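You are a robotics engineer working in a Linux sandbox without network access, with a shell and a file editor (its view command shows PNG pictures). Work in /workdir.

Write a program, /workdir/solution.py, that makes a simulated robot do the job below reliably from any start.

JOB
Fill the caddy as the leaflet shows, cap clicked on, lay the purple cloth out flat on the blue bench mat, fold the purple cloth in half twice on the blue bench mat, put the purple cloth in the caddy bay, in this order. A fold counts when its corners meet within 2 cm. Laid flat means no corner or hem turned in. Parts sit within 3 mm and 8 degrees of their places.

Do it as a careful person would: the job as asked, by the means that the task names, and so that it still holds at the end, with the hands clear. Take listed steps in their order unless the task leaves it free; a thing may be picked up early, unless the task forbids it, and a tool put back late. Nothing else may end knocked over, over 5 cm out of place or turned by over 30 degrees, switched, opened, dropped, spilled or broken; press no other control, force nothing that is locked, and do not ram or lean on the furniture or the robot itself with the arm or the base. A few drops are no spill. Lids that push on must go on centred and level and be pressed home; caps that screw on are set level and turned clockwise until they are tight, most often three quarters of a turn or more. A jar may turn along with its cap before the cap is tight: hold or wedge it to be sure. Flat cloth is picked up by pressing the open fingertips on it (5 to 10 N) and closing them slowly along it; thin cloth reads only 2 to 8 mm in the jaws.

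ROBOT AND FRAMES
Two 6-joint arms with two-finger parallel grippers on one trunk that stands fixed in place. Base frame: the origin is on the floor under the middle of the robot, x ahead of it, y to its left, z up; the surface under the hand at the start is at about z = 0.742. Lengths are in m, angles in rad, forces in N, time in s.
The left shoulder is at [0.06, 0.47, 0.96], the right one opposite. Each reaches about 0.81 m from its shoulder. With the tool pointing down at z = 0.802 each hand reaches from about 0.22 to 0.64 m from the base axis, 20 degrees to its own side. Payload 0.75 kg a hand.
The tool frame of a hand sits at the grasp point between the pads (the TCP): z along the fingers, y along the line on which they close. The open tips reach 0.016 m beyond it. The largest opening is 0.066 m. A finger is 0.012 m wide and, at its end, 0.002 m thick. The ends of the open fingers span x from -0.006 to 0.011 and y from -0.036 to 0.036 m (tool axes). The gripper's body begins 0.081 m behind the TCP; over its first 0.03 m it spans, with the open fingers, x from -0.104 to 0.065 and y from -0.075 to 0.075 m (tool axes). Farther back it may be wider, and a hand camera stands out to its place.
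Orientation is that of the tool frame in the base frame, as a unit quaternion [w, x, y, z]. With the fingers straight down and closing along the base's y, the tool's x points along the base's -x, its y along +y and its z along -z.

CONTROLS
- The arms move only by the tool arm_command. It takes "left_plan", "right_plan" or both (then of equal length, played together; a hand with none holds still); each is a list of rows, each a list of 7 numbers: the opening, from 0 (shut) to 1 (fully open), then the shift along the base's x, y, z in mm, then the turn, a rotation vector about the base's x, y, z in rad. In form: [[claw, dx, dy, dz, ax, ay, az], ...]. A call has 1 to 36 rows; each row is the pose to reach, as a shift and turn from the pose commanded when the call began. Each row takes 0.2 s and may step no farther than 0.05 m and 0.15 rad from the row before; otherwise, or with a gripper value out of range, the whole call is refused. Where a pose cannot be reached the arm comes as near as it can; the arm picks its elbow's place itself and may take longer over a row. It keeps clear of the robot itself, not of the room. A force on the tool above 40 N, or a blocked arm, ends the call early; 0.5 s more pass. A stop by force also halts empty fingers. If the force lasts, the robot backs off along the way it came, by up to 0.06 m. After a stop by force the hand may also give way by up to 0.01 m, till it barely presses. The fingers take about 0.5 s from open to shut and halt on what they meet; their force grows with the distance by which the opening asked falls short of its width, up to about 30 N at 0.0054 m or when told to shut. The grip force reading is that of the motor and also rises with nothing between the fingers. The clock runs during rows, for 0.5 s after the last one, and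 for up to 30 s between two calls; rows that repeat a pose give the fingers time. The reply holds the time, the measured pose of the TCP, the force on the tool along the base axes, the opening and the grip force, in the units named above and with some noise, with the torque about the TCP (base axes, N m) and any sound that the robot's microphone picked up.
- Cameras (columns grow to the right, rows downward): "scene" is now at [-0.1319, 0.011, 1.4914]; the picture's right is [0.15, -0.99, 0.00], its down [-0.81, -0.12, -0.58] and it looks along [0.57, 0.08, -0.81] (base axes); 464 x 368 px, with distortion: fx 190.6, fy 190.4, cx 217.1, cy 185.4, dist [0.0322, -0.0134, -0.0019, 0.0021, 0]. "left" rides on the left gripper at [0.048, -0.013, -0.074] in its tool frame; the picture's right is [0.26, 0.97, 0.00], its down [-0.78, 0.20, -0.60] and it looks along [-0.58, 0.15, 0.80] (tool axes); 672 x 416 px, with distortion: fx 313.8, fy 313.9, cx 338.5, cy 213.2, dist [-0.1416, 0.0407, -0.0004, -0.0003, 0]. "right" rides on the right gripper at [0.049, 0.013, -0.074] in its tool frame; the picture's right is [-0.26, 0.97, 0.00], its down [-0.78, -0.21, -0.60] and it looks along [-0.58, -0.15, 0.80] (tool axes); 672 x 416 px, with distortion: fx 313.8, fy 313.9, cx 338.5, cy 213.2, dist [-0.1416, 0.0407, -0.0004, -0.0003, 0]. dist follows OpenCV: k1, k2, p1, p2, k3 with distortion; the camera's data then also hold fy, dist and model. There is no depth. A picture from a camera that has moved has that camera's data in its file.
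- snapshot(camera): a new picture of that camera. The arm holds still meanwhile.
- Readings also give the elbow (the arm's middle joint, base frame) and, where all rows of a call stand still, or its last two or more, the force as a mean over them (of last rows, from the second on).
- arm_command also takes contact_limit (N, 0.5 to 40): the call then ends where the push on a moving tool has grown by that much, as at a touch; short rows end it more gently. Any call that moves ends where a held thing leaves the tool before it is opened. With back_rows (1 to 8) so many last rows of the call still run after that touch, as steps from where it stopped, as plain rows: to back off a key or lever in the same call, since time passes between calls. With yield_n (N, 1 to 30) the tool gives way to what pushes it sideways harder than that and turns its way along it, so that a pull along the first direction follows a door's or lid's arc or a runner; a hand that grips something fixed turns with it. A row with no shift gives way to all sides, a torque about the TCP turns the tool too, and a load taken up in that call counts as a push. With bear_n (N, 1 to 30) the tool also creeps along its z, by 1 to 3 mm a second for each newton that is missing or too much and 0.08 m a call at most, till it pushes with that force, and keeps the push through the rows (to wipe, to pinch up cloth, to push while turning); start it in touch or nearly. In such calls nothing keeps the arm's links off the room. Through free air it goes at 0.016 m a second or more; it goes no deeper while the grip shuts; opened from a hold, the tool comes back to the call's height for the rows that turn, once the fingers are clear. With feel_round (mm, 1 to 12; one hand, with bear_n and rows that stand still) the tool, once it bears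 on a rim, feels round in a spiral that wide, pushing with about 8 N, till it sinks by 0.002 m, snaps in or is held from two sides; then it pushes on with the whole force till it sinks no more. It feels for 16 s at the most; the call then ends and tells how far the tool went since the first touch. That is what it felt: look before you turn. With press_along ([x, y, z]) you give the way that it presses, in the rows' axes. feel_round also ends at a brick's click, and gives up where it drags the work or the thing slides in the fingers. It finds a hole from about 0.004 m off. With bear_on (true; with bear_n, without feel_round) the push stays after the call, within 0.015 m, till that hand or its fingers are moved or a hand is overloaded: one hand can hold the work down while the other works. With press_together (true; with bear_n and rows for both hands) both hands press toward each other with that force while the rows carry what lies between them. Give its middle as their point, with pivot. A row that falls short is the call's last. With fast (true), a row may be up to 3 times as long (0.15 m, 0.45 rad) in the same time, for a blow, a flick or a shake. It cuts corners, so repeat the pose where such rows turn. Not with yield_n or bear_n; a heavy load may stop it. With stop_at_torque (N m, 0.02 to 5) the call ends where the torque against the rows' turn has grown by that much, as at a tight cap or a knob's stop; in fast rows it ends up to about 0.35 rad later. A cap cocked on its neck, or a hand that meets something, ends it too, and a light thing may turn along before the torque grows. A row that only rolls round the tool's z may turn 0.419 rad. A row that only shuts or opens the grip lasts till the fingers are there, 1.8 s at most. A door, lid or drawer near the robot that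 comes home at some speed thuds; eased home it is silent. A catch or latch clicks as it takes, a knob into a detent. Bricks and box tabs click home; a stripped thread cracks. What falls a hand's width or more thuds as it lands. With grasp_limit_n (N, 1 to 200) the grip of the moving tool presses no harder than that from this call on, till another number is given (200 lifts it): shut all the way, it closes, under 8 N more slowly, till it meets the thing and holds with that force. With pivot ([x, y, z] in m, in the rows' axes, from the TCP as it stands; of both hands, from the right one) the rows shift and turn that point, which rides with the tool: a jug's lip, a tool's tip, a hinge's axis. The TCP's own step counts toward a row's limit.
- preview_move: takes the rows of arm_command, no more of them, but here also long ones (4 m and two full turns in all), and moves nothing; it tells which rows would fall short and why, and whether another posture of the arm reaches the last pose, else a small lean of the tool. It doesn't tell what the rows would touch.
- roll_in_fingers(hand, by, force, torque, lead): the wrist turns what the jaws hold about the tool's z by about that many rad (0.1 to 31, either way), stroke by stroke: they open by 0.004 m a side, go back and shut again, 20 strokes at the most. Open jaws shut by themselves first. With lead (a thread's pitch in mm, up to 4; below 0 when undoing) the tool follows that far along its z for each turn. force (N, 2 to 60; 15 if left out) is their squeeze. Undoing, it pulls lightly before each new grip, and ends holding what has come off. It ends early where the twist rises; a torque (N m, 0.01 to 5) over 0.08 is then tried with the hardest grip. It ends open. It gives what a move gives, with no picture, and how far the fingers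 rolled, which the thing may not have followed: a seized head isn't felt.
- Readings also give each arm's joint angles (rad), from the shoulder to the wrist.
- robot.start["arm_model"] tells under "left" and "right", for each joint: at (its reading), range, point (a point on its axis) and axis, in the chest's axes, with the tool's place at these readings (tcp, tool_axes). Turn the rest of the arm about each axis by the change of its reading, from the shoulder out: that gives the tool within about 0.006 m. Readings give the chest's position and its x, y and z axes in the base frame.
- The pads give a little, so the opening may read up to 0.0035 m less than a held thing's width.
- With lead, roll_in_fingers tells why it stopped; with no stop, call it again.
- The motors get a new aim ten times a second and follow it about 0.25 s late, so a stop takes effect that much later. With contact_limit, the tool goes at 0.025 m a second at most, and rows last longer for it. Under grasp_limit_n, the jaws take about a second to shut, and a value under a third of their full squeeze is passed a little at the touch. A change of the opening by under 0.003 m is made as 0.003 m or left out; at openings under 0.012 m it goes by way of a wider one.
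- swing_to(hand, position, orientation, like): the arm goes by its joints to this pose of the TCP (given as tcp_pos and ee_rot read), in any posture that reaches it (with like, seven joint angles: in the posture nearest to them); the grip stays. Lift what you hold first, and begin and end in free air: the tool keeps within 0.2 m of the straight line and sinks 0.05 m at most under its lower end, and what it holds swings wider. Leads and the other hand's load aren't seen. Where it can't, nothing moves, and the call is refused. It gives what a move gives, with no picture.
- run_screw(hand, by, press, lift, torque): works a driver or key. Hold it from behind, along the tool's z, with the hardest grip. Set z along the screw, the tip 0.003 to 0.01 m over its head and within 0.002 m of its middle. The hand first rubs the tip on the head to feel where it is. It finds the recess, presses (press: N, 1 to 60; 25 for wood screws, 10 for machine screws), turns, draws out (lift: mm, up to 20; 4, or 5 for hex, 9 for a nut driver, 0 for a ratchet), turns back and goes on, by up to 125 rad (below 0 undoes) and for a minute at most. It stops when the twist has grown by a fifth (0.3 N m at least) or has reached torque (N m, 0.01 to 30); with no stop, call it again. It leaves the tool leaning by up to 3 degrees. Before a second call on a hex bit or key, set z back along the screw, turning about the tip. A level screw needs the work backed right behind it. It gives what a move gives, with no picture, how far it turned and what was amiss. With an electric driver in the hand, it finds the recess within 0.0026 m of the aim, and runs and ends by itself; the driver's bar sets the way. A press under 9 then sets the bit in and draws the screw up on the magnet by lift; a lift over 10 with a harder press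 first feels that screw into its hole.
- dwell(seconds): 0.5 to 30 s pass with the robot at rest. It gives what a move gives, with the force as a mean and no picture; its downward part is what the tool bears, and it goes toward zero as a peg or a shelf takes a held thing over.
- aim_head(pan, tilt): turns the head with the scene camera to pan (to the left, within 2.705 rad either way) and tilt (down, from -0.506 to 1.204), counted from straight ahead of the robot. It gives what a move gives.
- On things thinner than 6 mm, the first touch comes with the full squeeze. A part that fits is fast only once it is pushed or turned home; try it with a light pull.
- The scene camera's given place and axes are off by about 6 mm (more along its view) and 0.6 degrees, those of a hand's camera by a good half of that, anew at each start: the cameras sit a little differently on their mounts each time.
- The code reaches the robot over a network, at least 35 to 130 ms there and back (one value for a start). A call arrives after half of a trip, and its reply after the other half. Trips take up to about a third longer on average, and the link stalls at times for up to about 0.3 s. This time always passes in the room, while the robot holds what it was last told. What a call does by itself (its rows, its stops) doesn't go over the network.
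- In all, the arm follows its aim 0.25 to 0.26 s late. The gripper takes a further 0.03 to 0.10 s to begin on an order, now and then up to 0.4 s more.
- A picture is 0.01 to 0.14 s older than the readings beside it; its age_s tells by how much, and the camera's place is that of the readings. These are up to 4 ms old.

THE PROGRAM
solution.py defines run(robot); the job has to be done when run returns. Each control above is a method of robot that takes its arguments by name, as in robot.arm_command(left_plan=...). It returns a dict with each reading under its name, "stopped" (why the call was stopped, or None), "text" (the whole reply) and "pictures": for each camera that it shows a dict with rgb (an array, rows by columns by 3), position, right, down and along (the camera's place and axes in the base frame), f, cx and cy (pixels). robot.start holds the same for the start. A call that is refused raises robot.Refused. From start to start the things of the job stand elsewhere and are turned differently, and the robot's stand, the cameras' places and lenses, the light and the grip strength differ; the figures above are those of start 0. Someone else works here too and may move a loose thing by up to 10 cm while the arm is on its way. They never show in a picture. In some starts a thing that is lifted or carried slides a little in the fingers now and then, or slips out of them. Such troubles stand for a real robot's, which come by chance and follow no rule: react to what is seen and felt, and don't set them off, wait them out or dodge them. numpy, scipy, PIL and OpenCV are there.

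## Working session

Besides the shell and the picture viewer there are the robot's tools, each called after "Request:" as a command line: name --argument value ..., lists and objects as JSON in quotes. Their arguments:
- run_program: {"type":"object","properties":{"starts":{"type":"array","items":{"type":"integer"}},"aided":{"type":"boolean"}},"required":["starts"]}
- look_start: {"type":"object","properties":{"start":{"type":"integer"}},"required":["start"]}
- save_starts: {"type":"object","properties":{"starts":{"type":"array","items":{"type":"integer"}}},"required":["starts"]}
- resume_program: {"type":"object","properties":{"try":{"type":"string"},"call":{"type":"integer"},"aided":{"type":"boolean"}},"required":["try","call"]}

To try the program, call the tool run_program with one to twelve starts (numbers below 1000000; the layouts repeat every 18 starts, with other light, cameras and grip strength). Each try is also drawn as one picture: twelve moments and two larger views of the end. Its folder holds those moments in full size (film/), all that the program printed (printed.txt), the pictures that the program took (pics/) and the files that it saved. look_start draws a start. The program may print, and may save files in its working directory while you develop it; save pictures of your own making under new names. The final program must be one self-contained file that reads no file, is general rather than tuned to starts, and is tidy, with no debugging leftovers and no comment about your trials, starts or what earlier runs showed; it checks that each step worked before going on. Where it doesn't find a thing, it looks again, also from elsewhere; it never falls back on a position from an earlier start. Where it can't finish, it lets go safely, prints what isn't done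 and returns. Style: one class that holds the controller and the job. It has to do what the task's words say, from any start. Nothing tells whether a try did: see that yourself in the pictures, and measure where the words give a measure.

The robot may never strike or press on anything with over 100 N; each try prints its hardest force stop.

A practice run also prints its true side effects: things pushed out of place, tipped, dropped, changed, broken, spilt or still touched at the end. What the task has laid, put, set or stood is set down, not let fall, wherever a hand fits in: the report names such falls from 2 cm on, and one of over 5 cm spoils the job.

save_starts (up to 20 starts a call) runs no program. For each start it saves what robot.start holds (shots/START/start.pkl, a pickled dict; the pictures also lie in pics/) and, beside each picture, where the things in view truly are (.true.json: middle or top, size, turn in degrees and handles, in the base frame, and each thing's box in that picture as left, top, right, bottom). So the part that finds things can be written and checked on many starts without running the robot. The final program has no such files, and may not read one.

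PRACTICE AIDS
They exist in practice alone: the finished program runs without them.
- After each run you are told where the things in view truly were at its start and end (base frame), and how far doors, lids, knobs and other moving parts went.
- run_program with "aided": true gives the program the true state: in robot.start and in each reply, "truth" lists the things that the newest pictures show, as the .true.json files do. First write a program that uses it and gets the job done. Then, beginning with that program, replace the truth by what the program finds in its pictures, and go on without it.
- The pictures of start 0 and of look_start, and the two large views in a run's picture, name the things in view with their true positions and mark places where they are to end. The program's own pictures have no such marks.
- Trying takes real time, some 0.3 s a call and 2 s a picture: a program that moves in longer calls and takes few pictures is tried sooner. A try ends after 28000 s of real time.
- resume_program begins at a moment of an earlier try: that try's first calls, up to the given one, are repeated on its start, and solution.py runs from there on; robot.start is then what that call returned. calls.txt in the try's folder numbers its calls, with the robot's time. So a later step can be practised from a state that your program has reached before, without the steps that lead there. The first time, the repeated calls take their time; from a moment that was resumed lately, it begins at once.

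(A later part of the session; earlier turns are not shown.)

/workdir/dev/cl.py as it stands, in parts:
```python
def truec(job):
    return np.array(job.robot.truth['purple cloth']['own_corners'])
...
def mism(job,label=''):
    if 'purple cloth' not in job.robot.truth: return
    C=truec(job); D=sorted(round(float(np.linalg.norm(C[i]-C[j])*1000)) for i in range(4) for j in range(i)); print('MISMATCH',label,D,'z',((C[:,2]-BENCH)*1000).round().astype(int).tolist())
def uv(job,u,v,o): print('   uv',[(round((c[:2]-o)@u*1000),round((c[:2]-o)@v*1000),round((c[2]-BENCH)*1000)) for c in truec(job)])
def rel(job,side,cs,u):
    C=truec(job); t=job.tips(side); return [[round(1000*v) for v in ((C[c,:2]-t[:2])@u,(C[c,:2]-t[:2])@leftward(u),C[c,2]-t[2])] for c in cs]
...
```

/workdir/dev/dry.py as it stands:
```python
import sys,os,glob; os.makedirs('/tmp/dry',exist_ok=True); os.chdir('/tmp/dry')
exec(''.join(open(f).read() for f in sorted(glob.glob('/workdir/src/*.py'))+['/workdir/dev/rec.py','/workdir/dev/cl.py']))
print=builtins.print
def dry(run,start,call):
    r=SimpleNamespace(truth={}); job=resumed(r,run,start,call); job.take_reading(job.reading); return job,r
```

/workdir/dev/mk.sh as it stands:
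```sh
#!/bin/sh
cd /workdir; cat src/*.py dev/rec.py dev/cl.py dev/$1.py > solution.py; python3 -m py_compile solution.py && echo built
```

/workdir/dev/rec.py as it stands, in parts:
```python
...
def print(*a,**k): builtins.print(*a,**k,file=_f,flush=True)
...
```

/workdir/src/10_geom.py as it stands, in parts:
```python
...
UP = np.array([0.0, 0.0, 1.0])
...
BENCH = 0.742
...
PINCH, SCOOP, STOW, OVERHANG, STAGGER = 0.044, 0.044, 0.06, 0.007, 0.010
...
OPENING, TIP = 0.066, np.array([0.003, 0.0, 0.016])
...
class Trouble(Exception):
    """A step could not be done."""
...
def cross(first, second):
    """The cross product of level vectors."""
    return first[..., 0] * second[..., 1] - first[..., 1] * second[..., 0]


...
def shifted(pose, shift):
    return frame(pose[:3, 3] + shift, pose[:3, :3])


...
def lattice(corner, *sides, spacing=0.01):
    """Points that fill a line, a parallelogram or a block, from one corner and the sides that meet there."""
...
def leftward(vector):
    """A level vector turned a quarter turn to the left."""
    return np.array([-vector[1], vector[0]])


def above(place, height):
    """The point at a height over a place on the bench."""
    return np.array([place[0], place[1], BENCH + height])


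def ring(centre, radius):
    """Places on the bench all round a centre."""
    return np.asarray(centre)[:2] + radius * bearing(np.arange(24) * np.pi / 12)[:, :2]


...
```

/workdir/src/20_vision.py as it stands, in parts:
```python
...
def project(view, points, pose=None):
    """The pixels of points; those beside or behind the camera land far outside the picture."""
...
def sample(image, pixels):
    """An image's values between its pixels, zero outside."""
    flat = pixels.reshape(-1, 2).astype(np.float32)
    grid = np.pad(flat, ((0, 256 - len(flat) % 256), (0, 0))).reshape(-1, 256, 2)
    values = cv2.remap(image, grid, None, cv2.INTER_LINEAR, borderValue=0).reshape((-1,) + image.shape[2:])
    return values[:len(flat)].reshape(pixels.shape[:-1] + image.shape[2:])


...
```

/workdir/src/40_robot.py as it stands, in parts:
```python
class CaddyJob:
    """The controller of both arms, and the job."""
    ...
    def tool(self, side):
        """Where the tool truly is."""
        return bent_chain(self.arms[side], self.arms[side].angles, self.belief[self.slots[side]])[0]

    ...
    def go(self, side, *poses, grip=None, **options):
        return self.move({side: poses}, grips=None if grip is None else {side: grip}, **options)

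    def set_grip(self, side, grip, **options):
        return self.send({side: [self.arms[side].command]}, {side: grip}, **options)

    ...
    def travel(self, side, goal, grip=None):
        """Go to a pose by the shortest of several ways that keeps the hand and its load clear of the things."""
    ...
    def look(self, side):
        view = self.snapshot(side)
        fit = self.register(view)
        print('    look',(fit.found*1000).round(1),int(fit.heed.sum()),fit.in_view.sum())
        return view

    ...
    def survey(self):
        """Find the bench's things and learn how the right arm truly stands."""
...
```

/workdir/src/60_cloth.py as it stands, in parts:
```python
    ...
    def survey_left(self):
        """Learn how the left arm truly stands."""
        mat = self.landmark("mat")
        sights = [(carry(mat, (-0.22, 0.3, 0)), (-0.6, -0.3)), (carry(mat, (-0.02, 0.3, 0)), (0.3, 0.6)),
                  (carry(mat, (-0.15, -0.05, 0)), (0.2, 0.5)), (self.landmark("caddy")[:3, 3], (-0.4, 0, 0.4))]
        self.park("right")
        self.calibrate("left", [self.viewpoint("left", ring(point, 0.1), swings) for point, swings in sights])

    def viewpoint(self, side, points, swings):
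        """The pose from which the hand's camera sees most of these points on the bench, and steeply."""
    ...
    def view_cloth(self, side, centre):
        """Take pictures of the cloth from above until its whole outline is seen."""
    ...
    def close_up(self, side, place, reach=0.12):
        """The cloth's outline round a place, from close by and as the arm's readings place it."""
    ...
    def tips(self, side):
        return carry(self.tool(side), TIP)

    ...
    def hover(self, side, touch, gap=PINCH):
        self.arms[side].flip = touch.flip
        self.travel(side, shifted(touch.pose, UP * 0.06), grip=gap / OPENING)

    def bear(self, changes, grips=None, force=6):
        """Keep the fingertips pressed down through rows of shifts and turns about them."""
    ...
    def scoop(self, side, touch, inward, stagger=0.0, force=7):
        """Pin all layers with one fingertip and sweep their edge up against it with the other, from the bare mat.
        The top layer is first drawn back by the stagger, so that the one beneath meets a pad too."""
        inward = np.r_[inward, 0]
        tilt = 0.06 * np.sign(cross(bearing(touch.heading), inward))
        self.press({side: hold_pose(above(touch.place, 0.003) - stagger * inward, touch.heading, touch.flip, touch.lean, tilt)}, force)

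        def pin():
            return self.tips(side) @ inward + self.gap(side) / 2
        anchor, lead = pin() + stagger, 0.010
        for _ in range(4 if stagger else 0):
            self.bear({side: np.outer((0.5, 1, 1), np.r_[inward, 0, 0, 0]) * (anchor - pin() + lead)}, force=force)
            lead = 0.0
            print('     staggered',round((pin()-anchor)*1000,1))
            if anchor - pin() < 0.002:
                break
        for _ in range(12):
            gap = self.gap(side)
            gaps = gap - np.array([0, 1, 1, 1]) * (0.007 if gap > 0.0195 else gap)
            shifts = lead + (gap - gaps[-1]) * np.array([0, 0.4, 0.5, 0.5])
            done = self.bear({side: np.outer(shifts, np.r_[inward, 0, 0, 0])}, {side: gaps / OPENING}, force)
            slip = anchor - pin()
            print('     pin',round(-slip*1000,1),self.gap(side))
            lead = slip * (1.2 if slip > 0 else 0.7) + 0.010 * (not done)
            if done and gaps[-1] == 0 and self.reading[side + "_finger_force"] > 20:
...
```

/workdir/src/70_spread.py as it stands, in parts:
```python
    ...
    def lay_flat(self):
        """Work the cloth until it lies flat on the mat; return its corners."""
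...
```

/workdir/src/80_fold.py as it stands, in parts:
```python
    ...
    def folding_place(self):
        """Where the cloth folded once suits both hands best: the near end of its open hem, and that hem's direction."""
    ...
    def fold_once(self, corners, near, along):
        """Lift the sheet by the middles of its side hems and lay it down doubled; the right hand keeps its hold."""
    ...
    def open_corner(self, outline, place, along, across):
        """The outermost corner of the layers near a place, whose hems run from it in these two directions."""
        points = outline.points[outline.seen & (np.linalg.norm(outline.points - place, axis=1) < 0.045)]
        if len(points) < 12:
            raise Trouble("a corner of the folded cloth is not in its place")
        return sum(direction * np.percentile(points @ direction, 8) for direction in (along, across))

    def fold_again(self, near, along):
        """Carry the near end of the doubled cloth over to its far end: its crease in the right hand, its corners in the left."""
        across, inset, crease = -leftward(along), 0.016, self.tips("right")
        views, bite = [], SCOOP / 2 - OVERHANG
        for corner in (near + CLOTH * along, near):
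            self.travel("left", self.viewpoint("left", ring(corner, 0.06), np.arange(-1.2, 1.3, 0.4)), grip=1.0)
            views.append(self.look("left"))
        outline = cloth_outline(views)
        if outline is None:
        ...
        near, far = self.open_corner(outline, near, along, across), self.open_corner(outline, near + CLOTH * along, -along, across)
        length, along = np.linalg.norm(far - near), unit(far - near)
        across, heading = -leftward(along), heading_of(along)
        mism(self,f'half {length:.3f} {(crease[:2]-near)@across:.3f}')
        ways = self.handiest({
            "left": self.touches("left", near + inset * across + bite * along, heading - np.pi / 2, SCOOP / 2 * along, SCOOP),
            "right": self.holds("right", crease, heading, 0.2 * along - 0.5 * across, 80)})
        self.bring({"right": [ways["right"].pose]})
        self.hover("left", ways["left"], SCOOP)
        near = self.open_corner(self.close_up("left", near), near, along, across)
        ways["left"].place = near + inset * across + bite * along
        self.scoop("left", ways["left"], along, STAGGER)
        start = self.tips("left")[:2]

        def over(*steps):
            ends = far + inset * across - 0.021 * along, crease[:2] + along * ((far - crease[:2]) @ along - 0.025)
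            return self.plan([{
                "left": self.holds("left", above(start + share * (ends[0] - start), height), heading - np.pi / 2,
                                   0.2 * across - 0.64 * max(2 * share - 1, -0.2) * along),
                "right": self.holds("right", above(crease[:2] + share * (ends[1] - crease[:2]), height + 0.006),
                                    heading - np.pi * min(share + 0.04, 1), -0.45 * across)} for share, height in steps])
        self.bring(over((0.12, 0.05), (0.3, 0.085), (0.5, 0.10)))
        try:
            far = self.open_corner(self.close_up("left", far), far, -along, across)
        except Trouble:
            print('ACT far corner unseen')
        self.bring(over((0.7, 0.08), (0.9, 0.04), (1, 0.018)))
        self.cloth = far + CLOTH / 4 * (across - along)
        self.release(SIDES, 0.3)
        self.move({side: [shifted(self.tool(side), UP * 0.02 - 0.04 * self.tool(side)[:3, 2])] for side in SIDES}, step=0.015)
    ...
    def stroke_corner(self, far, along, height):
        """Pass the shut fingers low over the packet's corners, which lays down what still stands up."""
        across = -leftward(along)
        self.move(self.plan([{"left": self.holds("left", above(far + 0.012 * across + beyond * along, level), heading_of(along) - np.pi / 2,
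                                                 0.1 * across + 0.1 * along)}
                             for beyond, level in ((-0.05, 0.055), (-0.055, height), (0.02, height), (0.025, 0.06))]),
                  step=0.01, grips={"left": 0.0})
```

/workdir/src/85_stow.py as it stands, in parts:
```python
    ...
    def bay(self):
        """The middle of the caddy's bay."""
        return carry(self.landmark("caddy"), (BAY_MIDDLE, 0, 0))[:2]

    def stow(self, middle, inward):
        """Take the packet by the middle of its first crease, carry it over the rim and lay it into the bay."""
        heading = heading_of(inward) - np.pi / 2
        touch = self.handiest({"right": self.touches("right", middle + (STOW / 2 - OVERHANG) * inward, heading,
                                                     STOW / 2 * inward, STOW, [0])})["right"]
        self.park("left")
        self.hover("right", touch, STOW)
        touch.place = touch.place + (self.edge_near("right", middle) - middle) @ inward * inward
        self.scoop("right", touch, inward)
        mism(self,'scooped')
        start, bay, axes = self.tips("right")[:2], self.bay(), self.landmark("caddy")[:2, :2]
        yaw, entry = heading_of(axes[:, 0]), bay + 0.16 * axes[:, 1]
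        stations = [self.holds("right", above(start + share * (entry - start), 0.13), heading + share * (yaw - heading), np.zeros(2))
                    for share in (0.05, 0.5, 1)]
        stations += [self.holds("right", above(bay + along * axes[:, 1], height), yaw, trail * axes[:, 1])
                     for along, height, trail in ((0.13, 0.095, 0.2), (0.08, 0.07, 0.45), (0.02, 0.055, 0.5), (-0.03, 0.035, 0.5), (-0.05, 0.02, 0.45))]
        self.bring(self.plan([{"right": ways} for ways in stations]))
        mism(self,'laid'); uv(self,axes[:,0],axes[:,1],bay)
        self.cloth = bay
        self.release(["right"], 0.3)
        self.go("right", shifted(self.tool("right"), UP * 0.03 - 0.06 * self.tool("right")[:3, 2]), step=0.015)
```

View /workdir/pics/a.png

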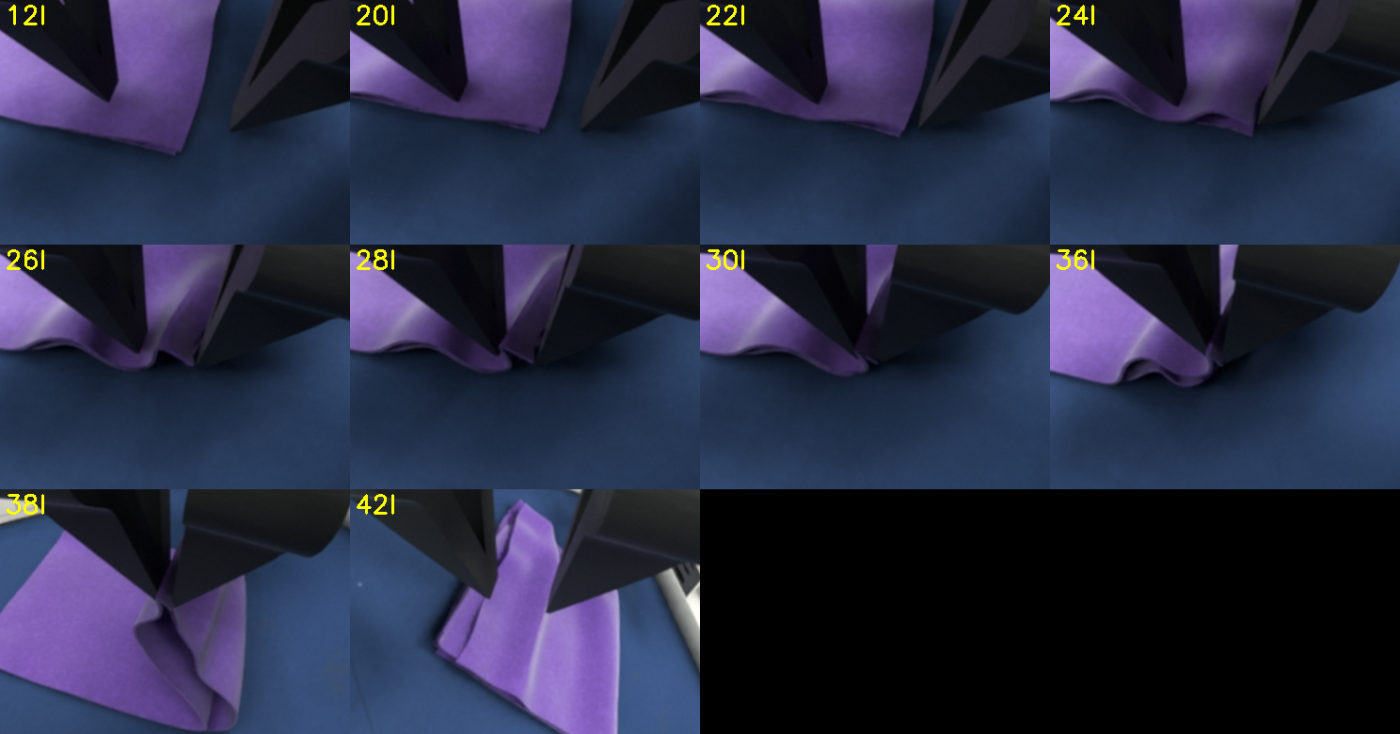

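```bash
cd /workdir; python3 - <<'E'
p='src/60_cloth.py'; s=open(p).read()
s=s.replace('''        for _ in range(4 if stagger else 0):
            self.bear({side: np.outer((0.5, 1, 1), np.r_[inward, 0, 0, 0]) * (anchor - pin() + lead)}, force=force)
            lead = 0.0
            print('     staggered',round((pin()-anchor)*1000,1))
            if anchor - pin() < 0.002:
                break
''','''        if stagger:
            self.bear({side: np.outer((0.4, 0.7, 1, 1), np.r_[inward, 0, 0, 0]) * (stagger + 0.022)}, force=force)
            lead = 1.2 * max(anchor - pin(), 0)
            print('     pin',round((pin()-anchor)*1000,1))
''')
open(p,'w').write(s)
p='src/80_fold.py'; s=open(p).read()
s=s.replace('''        self.hover("left", ways["left"], SCOOP)
        near = self.open_corner(self.close_up("left", near), near, along, across)
        ways["left"].place = near + inset * across + bite * along
        self.scoop("left", ways["left"], along, STAGGER)
        start = self.tips("left")[:2]
''','''        self.hover("left", ways["left"], SCOOP)
        for _ in range(3):
            near = self.open_corner(self.close_up("left", near), near, along, across)
            ways["left"].place = near + inset * across + bite * along
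            if self.take_both_corners(ways["left"], near, along):
                break
        else:
            raise Trouble("the lower corner does not come along")
        start = self.tips("left")[:2]
''')
s=s.replace('''(0.12, 0.05), (0.3, 0.085)''','''(0.25, 0.085)''')
s=s.replace('''    def fold_again(self''','''    def take_both_corners(self, touch, corner, along):
        """Scoop up the two layers at a corner; if the lower one stays on the mat, lay the other back and return False."""
        self.scoop("left", touch, along, STAGGER)
        low, ahead = self.tool("left"), np.r_[along, 0]
        self.go("left", shifted(low, UP * 0.035 + 0.022 * ahead), step=0.015)
        view = self.look("left")
        spots = lattice(above(corner, 0.002), 0.022 * ahead, 0.03 * np.cross(ahead, UP), spacing=0.003)
        pixels = project(view, spots, self.tool("left") @ self.arms["left"].mount)
        print('ACT behind',np.sum(sample(view.maps["purple"] * view.clear, pixels)).round(),np.sum(sample(view.clear, pixels)).round(),len(spots),[c for c in rel(self,'left',range(4),along) if abs(c[0])<130])
        if np.sum(sample((view.maps["purple"] - 0.15) * view.clear, pixels)) < 0:
            return True
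        self.go("left", shifted(low, -UP * 0.019), step=0.015)
        self.go("left", shifted(low, -UP * 0.019 - SCOOP / 2 * ahead), grip=SCOOP / OPENING, step=0.008)
        self.go("left", shifted(touch.pose, UP * 0.06), step=0.015)
        return False

    def fold_again(self''')
open(p,'w').write(s)
E
cat > dev/e45.py <<'E'
def closelook(job,far):
    job.travel('left',job.viewpoint('left',ring(far,0.03),np.arange(-1.2,1.3,0.4))); job.look('left')
def folds(job,r,S):
    near,along=job.folding_place(); job.fold_once(S,near,along); far,along=job.fold_again(near,along); across=-leftward(along)
    job.look('left'); mism(job,'released'); uv(job,along,across,far)
    job.stroke_corner(far,along,0.014); job.set_grip('left',1.0); job.look('left'); mism(job,'stroked'); uv(job,along,across,far)
    o=job.view_cloth('left',job.cloth)
    job.stow(o.centre+0.074*across,-across)
    o=job.view_cloth('right',job.cloth); mism(job,'stowed'); uv(job,np.array([1,0]),np.array([0,1]),job.bay())
def main(r):
    job=CaddyJob(r); r.job=job
    job.survey(); job.survey_left()
    S=job.lay_flat(); print('DONE flat',len(r.log)-1,((S-truec(job)[np.argmin(np.linalg.norm(S[:,None]-truec(job)[:,:2],axis=2),1),:2])*1000).round().astype(int).tolist(),((truec(job)[:,2]-BENCH)*1000).round())
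    folds(job,r,S)
E
sed -i 's/(-0.03, 0.035, 0.5), (-0.05, 0.02, 0.45)/(-0.025, 0.035, 0.5), (-0.043, 0.02, 0.45)/' src/85_stow.py
sh dev/mk.sh e45; cat dev/acts.sh
```

```text
built
#!/bin/sh
# acts.sh RUN START [head]
grep -E '^(CAL|   uv|VIEWS|ACT|TROUBLE|MISMATCH|FLAT|DONE|    pinched|    travel)|stopped|short' /workdir/runs/$(printf %03d $1)_start$2/log.txt | sed -E 's/np.float64//g; s/array//g; s/^VIEWS /V/; s/ area / a/; s/ true / t/; s/ seen 1.0//; s/^ACT //; s/ +pinched/p/; s/^ *(#[0-9]+).* w=[0-9.]+ /\1 /; s/TROUBLE /T:/' | sed -E "s#SMOOTH .*#SMOOTH#; s#stopped in row . .(left|right) hand.: the held.*#HL#; s#\. # #g" | cut -c1-${4:-70} | head -${3:-99} | tr '\n' '|' | sed 's/|V/\nV/g'; echo
```

Request:
run_program --starts '[1,2,11,5,17,19]' --aided true

```text
start 1: the program ran to its end; ended at 552 s after 225 calls; force stops 0; side effects: none; picture: runs/073_start1/film.png
truly, at the start (base frame, m): screen cleaner bottle middle [0.648, -0.327, 0.791], turned -80.0 degrees; swab tube middle [0.531, -0.343, 0.784], turned -100.0 degrees; dust brush middle [0.499, -0.453, 0.793], turned -108.0 degrees; spray cap middle [0.611, -0.434, 0.756], turned 99.0 degrees; purple cloth middle [0.441, 0.315, 0.755], its own corners [[0.45, 0.382, 0.748], [0.411, 0.316, 0.741], [0.44, 0.197, 0.741], [0.53, 0.372, 0.741]], 24% lying open; blue bench mat top [0.455, -0.15, 0.742], turned -90.0 degrees; caddy bay top [0.301, -0.335, 0.746], turned -90.0 degrees; cleaning caddy middle [0.335, -0.335, 0.757], turned -90.0 degrees; slim battery middle [0.53, -0.665, 0.756], turned -90.0 degrees
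truly, at the end (base frame, m): swab tube middle [0.531, -0.343, 0.784], turned -100.0 degrees; dust brush middle [0.499, -0.453, 0.793], turned -108.0 degrees; spray cap middle [0.611, -0.434, 0.756], turned 99.0 degrees; purple cloth middle [0.401, -0.001, 0.744], its own corners [[0.54, 0.144, 0.754], [0.552, -0.142, 0.749], [0.258, -0.154, 0.745], [0.251, 0.144, 0.743]], 98% lying open; blue bench mat top [0.455, -0.15, 0.742], turned -90.0 degrees; caddy bay top [0.301, -0.335, 0.746], turned -90.0 degrees; leaflet middle [0.698, -0.02, 0.875], turned -96.0 degrees; cleaning caddy middle [0.335, -0.335, 0.757], turned -90.0 degrees
<run_path>.Trouble: the cloth does not lie flat on the mat

start 2: the program ran to its end; ended at 701 s after 278 calls; force stops 0; side effects: none; picture: runs/073_start2/film.png
truly, at the start (base frame, m): screen cleaner bottle middle [0.667, -0.368, 0.791], turned 75.0 degrees; swab tube middle [0.611, -0.435, 0.784], turned -158.0 degrees; dust brush middle [0.513, -0.465, 0.793], turned -114.0 degrees; spray cap middle [0.558, -0.4, 0.756], turned -14.0 degrees; purple cloth middle [0.383, 0.35, 0.755], its own corners [[0.433, 0.407, 0.746], [0.349, 0.379, 0.741], [0.28, 0.267, 0.741], [0.485, 0.322, 0.741]], 26% lying open; blue bench mat top [0.455, -0.15, 0.742], turned -90.0 degrees; caddy bay top [0.301, -0.335, 0.746], turned -90.0 degrees; cleaning caddy middle [0.335, -0.335, 0.757], turned -90.0 degrees; leaflet middle [0.657, -0.084, 0.875], turned -105.0 degrees
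truly, at the end (base frame, m): screen cleaner bottle middle [0.667, -0.368, 0.791], turned 75.0 degrees; swab tube middle [0.611, -0.435, 0.784], turned -158.0 degrees; dust brush middle [0.513, -0.465, 0.793], turned -114.0 degrees; spray cap middle [0.558, -0.4, 0.756], turned -14.0 degrees; purple cloth middle [0.285, -0.332, 0.751], its own corners [[0.324, -0.242, 0.747], [0.318, -0.25, 0.753], [0.336, -0.244, 0.748], [0.333, -0.247, 0.747]], 25% lying open; blue bench mat top [0.455, -0.15, 0.742], turned -90.0 degrees; caddy bay top [0.301, -0.335, 0.746], turned -90.0 degrees; red scrap tray middle [0.38, 0.57, 0.754], turned -90.0 degrees; cleaning caddy middle [0.335, -0.335, 0.757], turned -90.0 degrees; grey bumper middle [0.313, 0.795, 0.771], turned -90.0 degrees; phone bezel middle [0.38, 0.795, 0.77], turned -90.0 degrees; cracked display middle [0.38, 0.795, 0.768], turned -90.0 degrees; rugged phone body middle [0.38, 0.795, 0.763], turned -90.0 degrees; orange bumper middle [0.446, 0.795, 0.771], turned -90.0 degrees

start 11: the program ran to its end; ended at 544 s after 216 calls; force stops 0; side effects: none; picture: runs/073_start11/film.png
truly, at the start (base frame, m): screen cleaner bottle middle [0.661, -0.244, 0.791], turned 107.0 degrees; swab tube middle [0.62, -0.195, 0.784], turned 104.0 degrees; dust brush middle [0.663, -0.35, 0.793], turned -111.0 degrees; spray cap middle [0.616, -0.41, 0.756], turned -122.0 degrees; purple cloth middle [0.493, 0.431, 0.755], its own corners [[0.548, 0.484, 0.748], [0.465, 0.466, 0.741], [0.384, 0.352, 0.741], [0.604, 0.406, 0.741]], 30% lying open; blue bench mat top [0.555, -0.1, 0.742], turned -90.0 degrees; caddy bay top [0.401, -0.285, 0.746], turned -90.0 degrees; back cover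 middle [0.485, -0.705, 0.748], turned -95.0 degrees; phone frame middle [0.485, -0.805, 0.745], turned -86.0 degrees
truly, at the end (base frame, m): swab tube middle [0.62, -0.195, 0.784], turned 104.0 degrees; spray cap middle [0.616, -0.41, 0.756], turned -122.0 degrees; purple cloth middle [0.464, 0.008, 0.744], its own corners [[0.556, -0.15, 0.756], [0.311, -0.121, 0.749], [0.34, 0.171, 0.743], [0.575, 0.138, 0.757]], 89% lying open; blue bench mat top [0.555, -0.1, 0.742], turned -90.0 degrees; caddy bay top [0.401, -0.285, 0.746], turned -90.0 degrees; cleaning caddy middle [0.435, -0.285, 0.757], turned -90.0 degrees; leaflet middle [0.821, -0.093, 0.875], turned -91.0 degrees
<run_path>.Trouble: the cloth does not lie flat on the mat

start 5: the program ran to its end; ended at 562 s after 226 calls; force stops 0; side effects: none; picture: runs/073_start5/film.png
truly, at the start (base frame, m): screen cleaner bottle middle [0.647, -0.424, 0.791], turned -117.0 degrees; swab tube middle [0.618, -0.549, 0.784], turned -84.0 degrees; dust brush middle [0.651, -0.476, 0.793], turned -113.0 degrees; spray cap middle [0.559, -0.263, 0.756], turned 166.0 degrees; purple cloth middle [0.451, 0.186, 0.754], its own corners [[0.46, 0.247, 0.744], [0.408, 0.181, 0.741], [0.442, 0.055, 0.743], [0.541, 0.257, 0.741]], 29% lying open; blue bench mat top [0.555, -0.25, 0.742], turned -90.0 degrees; caddy bay top [0.401, -0.435, 0.746], turned -90.0 degrees; back cover middle [0.485, -0.855, 0.748], turned -95.0 degrees; phone frame middle [0.485, -0.955, 0.745], turned -86.0 degrees
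truly, at the end (base frame, m): screen cleaner bottle middle [0.647, -0.424, 0.791], turned -117.0 degrees; swab tube middle [0.618, -0.549, 0.784], turned -84.0 degrees; dust brush middle [0.651, -0.476, 0.793], turned -113.0 degrees; purple cloth middle [0.442, -0.095, 0.747], its own corners [[0.277, -0.078, 0.743], [0.337, -0.23, 0.743], [0.565, -0.208, 0.745], [0.448, 0.033, 0.744]], 65% lying open; caddy bay top [0.401, -0.435, 0.746], turned -90.0 degrees; cleaning caddy middle [0.435, -0.435, 0.757], turned -90.0 degrees; leaflet middle [0.792, -0.29, 0.875], turned -91.0 degrees
<run_path>.Trouble: the cloth does not lie flat on the mat

start 17: the program ran to its end; ended at 546 s after 229 calls; force stops 0; side effects: none; picture: runs/073_start17/film.png
truly, at the start (base frame, m): screen cleaner bottle middle [0.605, -0.136, 0.791], turned 180.0 degrees; swab tube middle [0.602, -0.365, 0.784], turned 58.0 degrees; dust brush middle [0.673, -0.45, 0.793], turned -91.0 degrees; spray cap middle [0.606, -0.421, 0.756], turned 139.0 degrees; purple cloth middle [0.393, 0.303, 0.76], its own corners [[0.432, 0.366, 0.745], [0.355, 0.314, 0.741], [0.329, 0.195, 0.746], [0.509, 0.316, 0.741]], 27% lying open; blue bench mat top [0.505, -0.2, 0.742], turned -90.0 degrees; caddy bay top [0.351, -0.385, 0.746], turned -90.0 degrees; cleaning caddy middle [0.385, -0.385, 0.757], turned -90.0 degrees; leaflet middle [0.742, -0.181, 0.875], turned -90.0 degrees
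truly, at the end (base frame, m): screen cleaner bottle middle [0.605, -0.136, 0.791], turned 180.0 degrees; dust brush middle [0.673, -0.45, 0.793], turned -91.0 degrees; purple cloth middle [0.435, -0.05, 0.748], its own corners [[0.271, -0.056, 0.743], [0.316, -0.141, 0.743], [0.589, -0.158, 0.761], [0.499, 0.072, 0.755]], 61% lying open; blue bench mat top [0.505, -0.2, 0.742], turned -90.0 degrees; caddy bay top [0.351, -0.385, 0.746], turned -90.0 degrees; leaflet middle [0.742, -0.181, 0.875], turned -90.0 degrees; cleaning caddy middle [0.385, -0.385, 0.757], turned -90.0 degrees
<run_path>.Trouble: the cloth does not lie flat on the mat

start 19: the program ran to its end; ended at 571 s after 217 calls; force stops 0; side effects: none; picture: runs/073_start19/film.png
truly, at the start (base frame, m): screen cleaner bottle middle [0.648, -0.327, 0.791], turned -80.0 degrees; swab tube middle [0.531, -0.343, 0.784], turned -100.0 degrees; dust brush middle [0.499, -0.453, 0.793], turned -108.0 degrees; spray cap middle [0.611, -0.434, 0.756], turned 99.0 degrees; purple cloth middle [0.441, 0.315, 0.755], its own corners [[0.45, 0.382, 0.748], [0.411, 0.316, 0.741], [0.44, 0.197, 0.741], [0.53, 0.372, 0.741]], 24% lying open; blue bench mat top [0.455, -0.15, 0.742], turned -90.0 degrees; caddy bay top [0.301, -0.335, 0.746], turned -90.0 degrees; cleaning caddy middle [0.335, -0.335, 0.757], turned -90.0 degrees; leaflet middle [0.69, -0.021, 0.875], turned -98.0 degrees
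truly, at the end (base frame, m): screen cleaner bottle middle [0.648, -0.327, 0.791], turned -80.0 degrees; swab tube middle [0.531, -0.343, 0.784], turned -100.0 degrees; dust brush middle [0.499, -0.453, 0.793], turned -108.0 degrees; spray cap middle [0.611, -0.434, 0.756], turned 99.0 degrees; purple cloth middle [0.452, -0.006, 0.75], its own corners [[0.512, 0.168, 0.743], [0.299, -0.02, 0.743], [0.492, -0.132, 0.764], [0.379, 0.023, 0.743]], 53% lying open; blue bench mat top [0.455, -0.15, 0.742], turned -90.0 degrees; caddy bay top [0.301, -0.335, 0.746], turned -90.0 degrees; leaflet middle [0.69, -0.021, 0.875], turned -98.0 degrees; cleaning caddy middle [0.335, -0.335, 0.757], turned -90.0 degrees
<run_path>.Trouble: the cloth does not lie flat on the mat
```

```bash
cd /workdir; for s in 1 2 11 5 17 19; do echo "== $s"; sh dev/acts.sh 73 $s 99 90; done
```

```text
== 1
CAL right [816, 812, 813, 816, 820] 819|CAL left [439, 433, 439, 450] 447
V25,27 a0.22 t0.24|DRAG [(2, 4)]|p [0.0024]
V40,42 a0.34 t0.36|HANG 0.37 [(2, 19), (3, 4)]|spare 0.08|p [0.0026, 0.0033]
V58,60 a0.88 t0.85|HANG 1.53 [(0, 2), (1, 2)]|spare 0.08|p scoop 0.0019|#76 HL|p scoop 0.0014
V87,89 a0.96 t0.96|FLAT? [270 296 307 297.] [1  3.6 9.9 1.2]|HANG 1.54 [(3, 2), (2, 1)]|spare 0.08|#98 HL|p scoop 0.0013|p scoop 0.0013
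V117,119 a0.96 t0.96|FLAT? [278 296 302 291.] [6.3 5.3 4.2 3.6]|HANG 1.48 [(0, 3), (1, 2)]|spare 0.08|p scoop 0.0019|#136 HL|#138 HL|p scoop 0.0012
V147,149 a0.96 t0.95|FLAT? [271 296 307 297.] [2.2 6.4 9  1.4]|HANG 0.26 [(1, 4), (0, 15)]|spare 0.08|p scoop 0.0014|p scoop 0.0013
V181,183 a0.96 t0.97|FLAT? [277 286 305 297.] [4.9 6.7 6.9 0.7]|DRAG [(3, 5)]|p [0.0029]
V196,198 a0.65 t0.65|HANG 0.14 [(1, 6), (0, 7)]|spare 0.08|#207 HL|p scoop 0.0014|#218 HL|p scoop 0.0011|
== 2
CAL right [775, 784, 776, 775, 772] 779|CAL left [399, 408, 408, 409] 420
V25,27 a0.25 t0.26|DRAG [(2, 4)]|p [0.0024]|#38 left hand out of reach, approached as far as the arm can: row 4 (row 4: joint 2 at its
V40,42 a0.45 t0.45|HANG 0.59 [(2, 5), (3, 5)]|spare 0.08|p [0.0024, 0.0024]
V57,59 a0.92 t0.89|FLAT? [300 272 291 278.] [0.6 1.2 2.7 0.9]|HANG 1.49 [(0, 4), (1, 3)]|spare 0.05|p scoop 0.0018|p scoop 0.0015
V90,92 a0.98 t0.97|FLAT? [286 288 300 298.] [3.8 1.9 9.1 1.3]|HANG 1.42 [(3, 3), (2, 2)]|spare 0.05|#100 HL|p scoop 0.0018|#106 right hand out of reach, approached as far as the arm can: row 1 (row 1: the arm woul|p scoop 0.0|T:the scoop took no cloth
V125,127 a0.93 t0.91|FLAT? [289 275 299 282.] [ 3.5 11.1 17.3  1.2]|HANG 0.81 [(3, 3), (2, 3)]|spare 0.05|p scoop 0.0018|p scoop 0.002
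V155,157 a0.81 t0.78|HANG 1.47 [(0, 1), (1, 5)]|spare 0.05|#166 HL|p scoop 0.002|#174 HL|p scoop 0.0011
V184,186 a0.99 t0.97|FLAT? [285 291 301 302.] [6.4 5  7.6 2.6]|SMOOTH
V197,199,201,204 a1.01 t1.0|FLAT? [296 298 300 299.] [5  2.5 4.4 2.2]|DONE flat 204 [[18, -1], [0, -1], [-4, -4], [1, -4]] [15  1  1  1.]|#211 HL|p [0.0022, 0.0022]|MISMATCH half 0.300 0.132 [1, 6, 296, 297, 298, 298] z [1, 1, 2, 2]|p scoop 0.0013|behind 2.0 99.0 99 [[-33, 15, -40], [3, 11, 12]]|MISMATCH released [3, 7, 8, 89, 91, 92] z [1, 6, 8, 1]|   uv [(-2, 1, 1), (-90, 29, 6), (-6, 1, 8), (-4, -1, 1)]|MISMATCH stroked [3, 7, 8, 89, 91, 92] z [1, 6, 8, 1]|   uv [(-2, 1, 1), (-90, 29, 6), (-6, 1, 8), (-4, -1, 1)]
V255,257 a0.26 t0.26|p scoop 0.0064|MISMATCH scooped [4, 4, 5, 86, 87, 88] z [1, 5, 5, 1]|MISMATCH laid [3, 10, 11, 13, 18, 21] z [5, 11, 6, 5]|   uv [(25, 95, 5), (17, 86, 11), (36, 92, 6), (34, 90, 5)]
V276,278 a0.25 t0.25|MISMATCH stowed [4, 10, 12, 12, 16, 20] z [5, 11, 6, 5]|   uv [(26, 95, 5), (20, 87, 11), (38, 93, 6), (35, 90, 5)]|
== 11
CAL right [707, 702, 707, 714, 700] 711|CAL left [444, 458, 459, 463] 474
V25,27 a0.29 t0.3|DRAG [(2, 8)]|p [0.0022]
V40,42 a0.45 t0.45|HANG 0.47 [(2, 22), (3, 6)]|spare 0.03|#50 HL|p [0.0022, 0.0024]
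V59,61 a0.9 t0.85|HANG 1.56 [(0, 9), (1, 6)]|spare 0.03|p scoop 0.0018|p scoop 0.0011
V93,95 a0.97 t0.94|FLAT? [273 285 314 299.] [ 3.1  4.2 13.4  0.9]|HANG 1.47 [(3, 8), (2, 5)]|spare 0.03|p scoop 0.0016|#114 HL|p scoop 0.0015
V124,126 a0.97 t0.94|FLAT? [273 301 309 291.] [9  9  8.4 5.2]|HANG 0.52 [(0, 8), (1, 6)]|spare 0.03|p scoop 0.0016|p scoop 0.0013|T:the cloth was not carried all the way
V156,158 a0.92 t0.9|FLAT? [269 274 306 293.] [ 0.4  3.4 11   5.4]|HANG 0.58 [(3, 9), (2, 6)]|spare 0.03|#168 HL|p scoop 0.0016|p scoop 0.0018
V186,188 a0.99 t0.96|FLAT? [286 298 302 296.] [10.4  5.3  4.7  2.2]|DRAG [(0, 10)]|p [0.0022]
V201,203 a0.64 t0.63|HANG 0.11 [(3, 13), (0, 5)]|spare 0.03|p [0.0022, 0.0027]|
== 5
CAL right [823, 814, 816, 825, 828] 825|CAL left [431, 434, 428, 424] 442
V25,27 a0.27 t0.29|DRAG [(2, 7)]|p [0.002]
V41,43 a0.4 t0.42|HANG 0.85 [(2, 7), (3, 3)]|    travel 14 0.01 0.024|spare 0.03|#51 HL|p [0.0019, 0.0024]
V60,62 a0.92 t0.9|FLAT? [301 281 292 267.] [5  2.4 4.4 4.3]|HANG 1.31 [(0, 6), (1, 9)]|spare 0.03|#71 HL|p scoop 0.0019|p scoop 0.0015
V91,93 a0.98 t0.96|FLAT? [289 290 300 293.] [6.7 2.4 6.3 2.1]|HANG 1.25 [(3, 5), (2, 8)]|spare 0.03|#102 HL|p scoop 0.0017|#111 HL|p scoop 0.0019
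V121,123 a0.98 t0.96|FLAT? [284 295 299 296.] [9.8 6.6 3.4 2.1]|HANG 0.25 [(0, 6), (1, 7)]|spare 0.03|p scoop 0.0019|#140 HL|p scoop 0.0015
V150,152 a0.97 t0.93|FLAT? [281 293 304 293.] [7.2 4.4 6.7 5 ]|HANG 0.23 [(3, 5), (2, 10)]|spare 0.03|#160 HL|p scoop 0.0017|p scoop 0.0019
V181,183 a0.86 t0.84|DRAG [(0, 5)]|p [0.0026]
V197,199 a0.68 t0.67|HANG 0.41 [(3, 18), (0, 7)]|spare 0.03|#210 HL|p scoop 0.0017|p scoop 0.0|T:the scoop took no cloth|#226 left hand out of reach, approached as far as the arm can: row 5 (row 5: joint 2 at it|
== 17
CAL right [805, 809, 809, 811, 809] 814|CAL left [496, 39, 523, 514] 532
V25,27 a0.25 t0.27|DRAG [(2, 3)]|p [0.0027]
V40,42 a0.4 t0.41|HANG 0.52 [(2, 5), (3, 2)]|spare 0.08|p [0.0031, 0.0027]
V58,60 a0.92 t0.91|FLAT? [296 267 292 285.] [5.2 2.9 6.1 2.2]|HANG 1.43 [(0, 3), (1, 1)]|spare 0.08|#68 HL|p scoop 0.0017|#77 HL|p scoop 0.0017
V94,96 a1.0 t0.97|FLAT? [288 294 303 305.] [6.7 2.7 9.5 0.7]|HANG 0.59 [(3, 5), (2, 1)]|spare 0.08|p scoop 0.0017|#114 HL|p scoop 0.0017
V125,127 a0.99 t0.95|FLAT? [292 295 302 296.] [9.2 4.6 3.7 1.1]|HANG 0.09 [(0, 5), (1, 2)]|spare 0.08|#136 HL|p scoop 0.002|p scoop 0.0017
V155,157 a1.0 t0.95|FLAT? [284 303 304 298.] [ 8   3.6 10.2  2.8]|HANG 0.09 [(3, 5), (2, 2)]|spare 0.08|#167 HL|p scoop 0.0017|p scoop 0.0014
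V187,189 a1.01 t0.98 seen 0.99|FLAT? [285 304 305 299.] [2.1 6.2 8.4 1.4]|DRAG [(0, 3)]|p [0.0027]
V202,204 a0.65 t0.64|HANG 0.39 [(3, 14), (0, 29)]|spare 0.08|#215 HL|p scoop 0.002|p scoop 0.0|T:the scoop took no cloth|
== 19
CAL right [689, 687, 688, 691, 695] 693|CAL left [523, 508, 507, 517] 520
V25,27 a0.22 t0.24|DRAG [(2, 2)]|p [0.0022]
V40,42 a0.41 t0.43|HANG 0.36 [(2, 3), (3, 4)]|    travel 15 0.018 0.024|spare 0.08|p [0.0029, 0.0039]
V57,59 a0.86 t0.84|HANG 1.53 [(0, 3), (1, 2)]|spare 0.08|p scoop 0.0019|#76 HL|p scoop 0.0012
V88,90 a0.99 t0.98|FLAT? [286 296 301 300.] [8.8 2.9 9.7 2.3]|HANG 1.49 [(3, 2), (2, 1)]|spare 0.08|#100 HL|p scoop 0.0017|p scoop 0.0019
V118,120 a0.95 t0.94|FLAT? [274 303 300 282.] [8.8 9.5 4.9 1 ]|HANG 0.56 [(0, 1), (1, 2)]|spare 0.08|p scoop 0.0019|#138 HL|p scoop 0.0017
V148,150 a0.99 t0.97|FLAT? [287 295 300 303.] [9.1 4.5 8.6 1.6]|HANG 0.59 [(3, 0), (2, 2)]|spare 0.08|p scoop 0.0017|p scoop 0.0019
V185,187 a0.89 t0.88|DRAG [(0, 3)]|p [0.002]
V200,202 a0.61 t0.6|HANG 0.30 [(0, 4), (2, 41)]|spare 0.08|#211 HL|p [0.0024, 0.0024]|
```

```bash
cd /workdir; python3 dev/ortho.py 4 73:1:87,89 73:1:117,119 73:2:90,92 73:2:197,199 73:11:93,95 73:5:91,93 73:17:94,96 73:19:88,90; cat dev/zc.py
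```

```text
# zc.py RUN:START:idx:corner ... zoom on a true corner
exec(open('/workdir/dev/dry.py').read())
sys.path.insert(0,'/workdir/dev')
from view import load,rgb as _rgb,sheet
ims=[]
for a in sys.argv[2:]:
    run,start,k,c=map(int,a.split(':')); log=load(run,start); job,r=dry(run,start,k); (cam,p),=log[k][2]['pictures'].items()
    v=job.make_view(cam,dict(p,rgb=_rgb(p))); job.register(v); C=np.array(r.truth['purple cloth']['own_corners']); px=project(v,C)
    im=cv2.copyMakeBorder(np.ascontiguousarray(_rgb(p)[...,::-1]),300,300,300,300,0); x,y=np.clip(px[c],-200,[850,600]).astype(int)+300; R=55
    z=cv2.resize(im[y-R:y+R,x-R:x+R],None,fx=3.5,fy=3.5,interpolation=cv2.INTER_CUBIC)
    for i,q in enumerate(px): cv2.circle(z,tuple(((q+300-(x-R,y-R)+0.5)*3.5).astype(int).tolist()),2,(0,255,255),-1)
    cv2.putText(z,a,(4,16),0,0.55,(255,255,255),1); ims.append(z)
sheet(ims,int(sys.argv[1]),'/workdir/pics/a.png')
```

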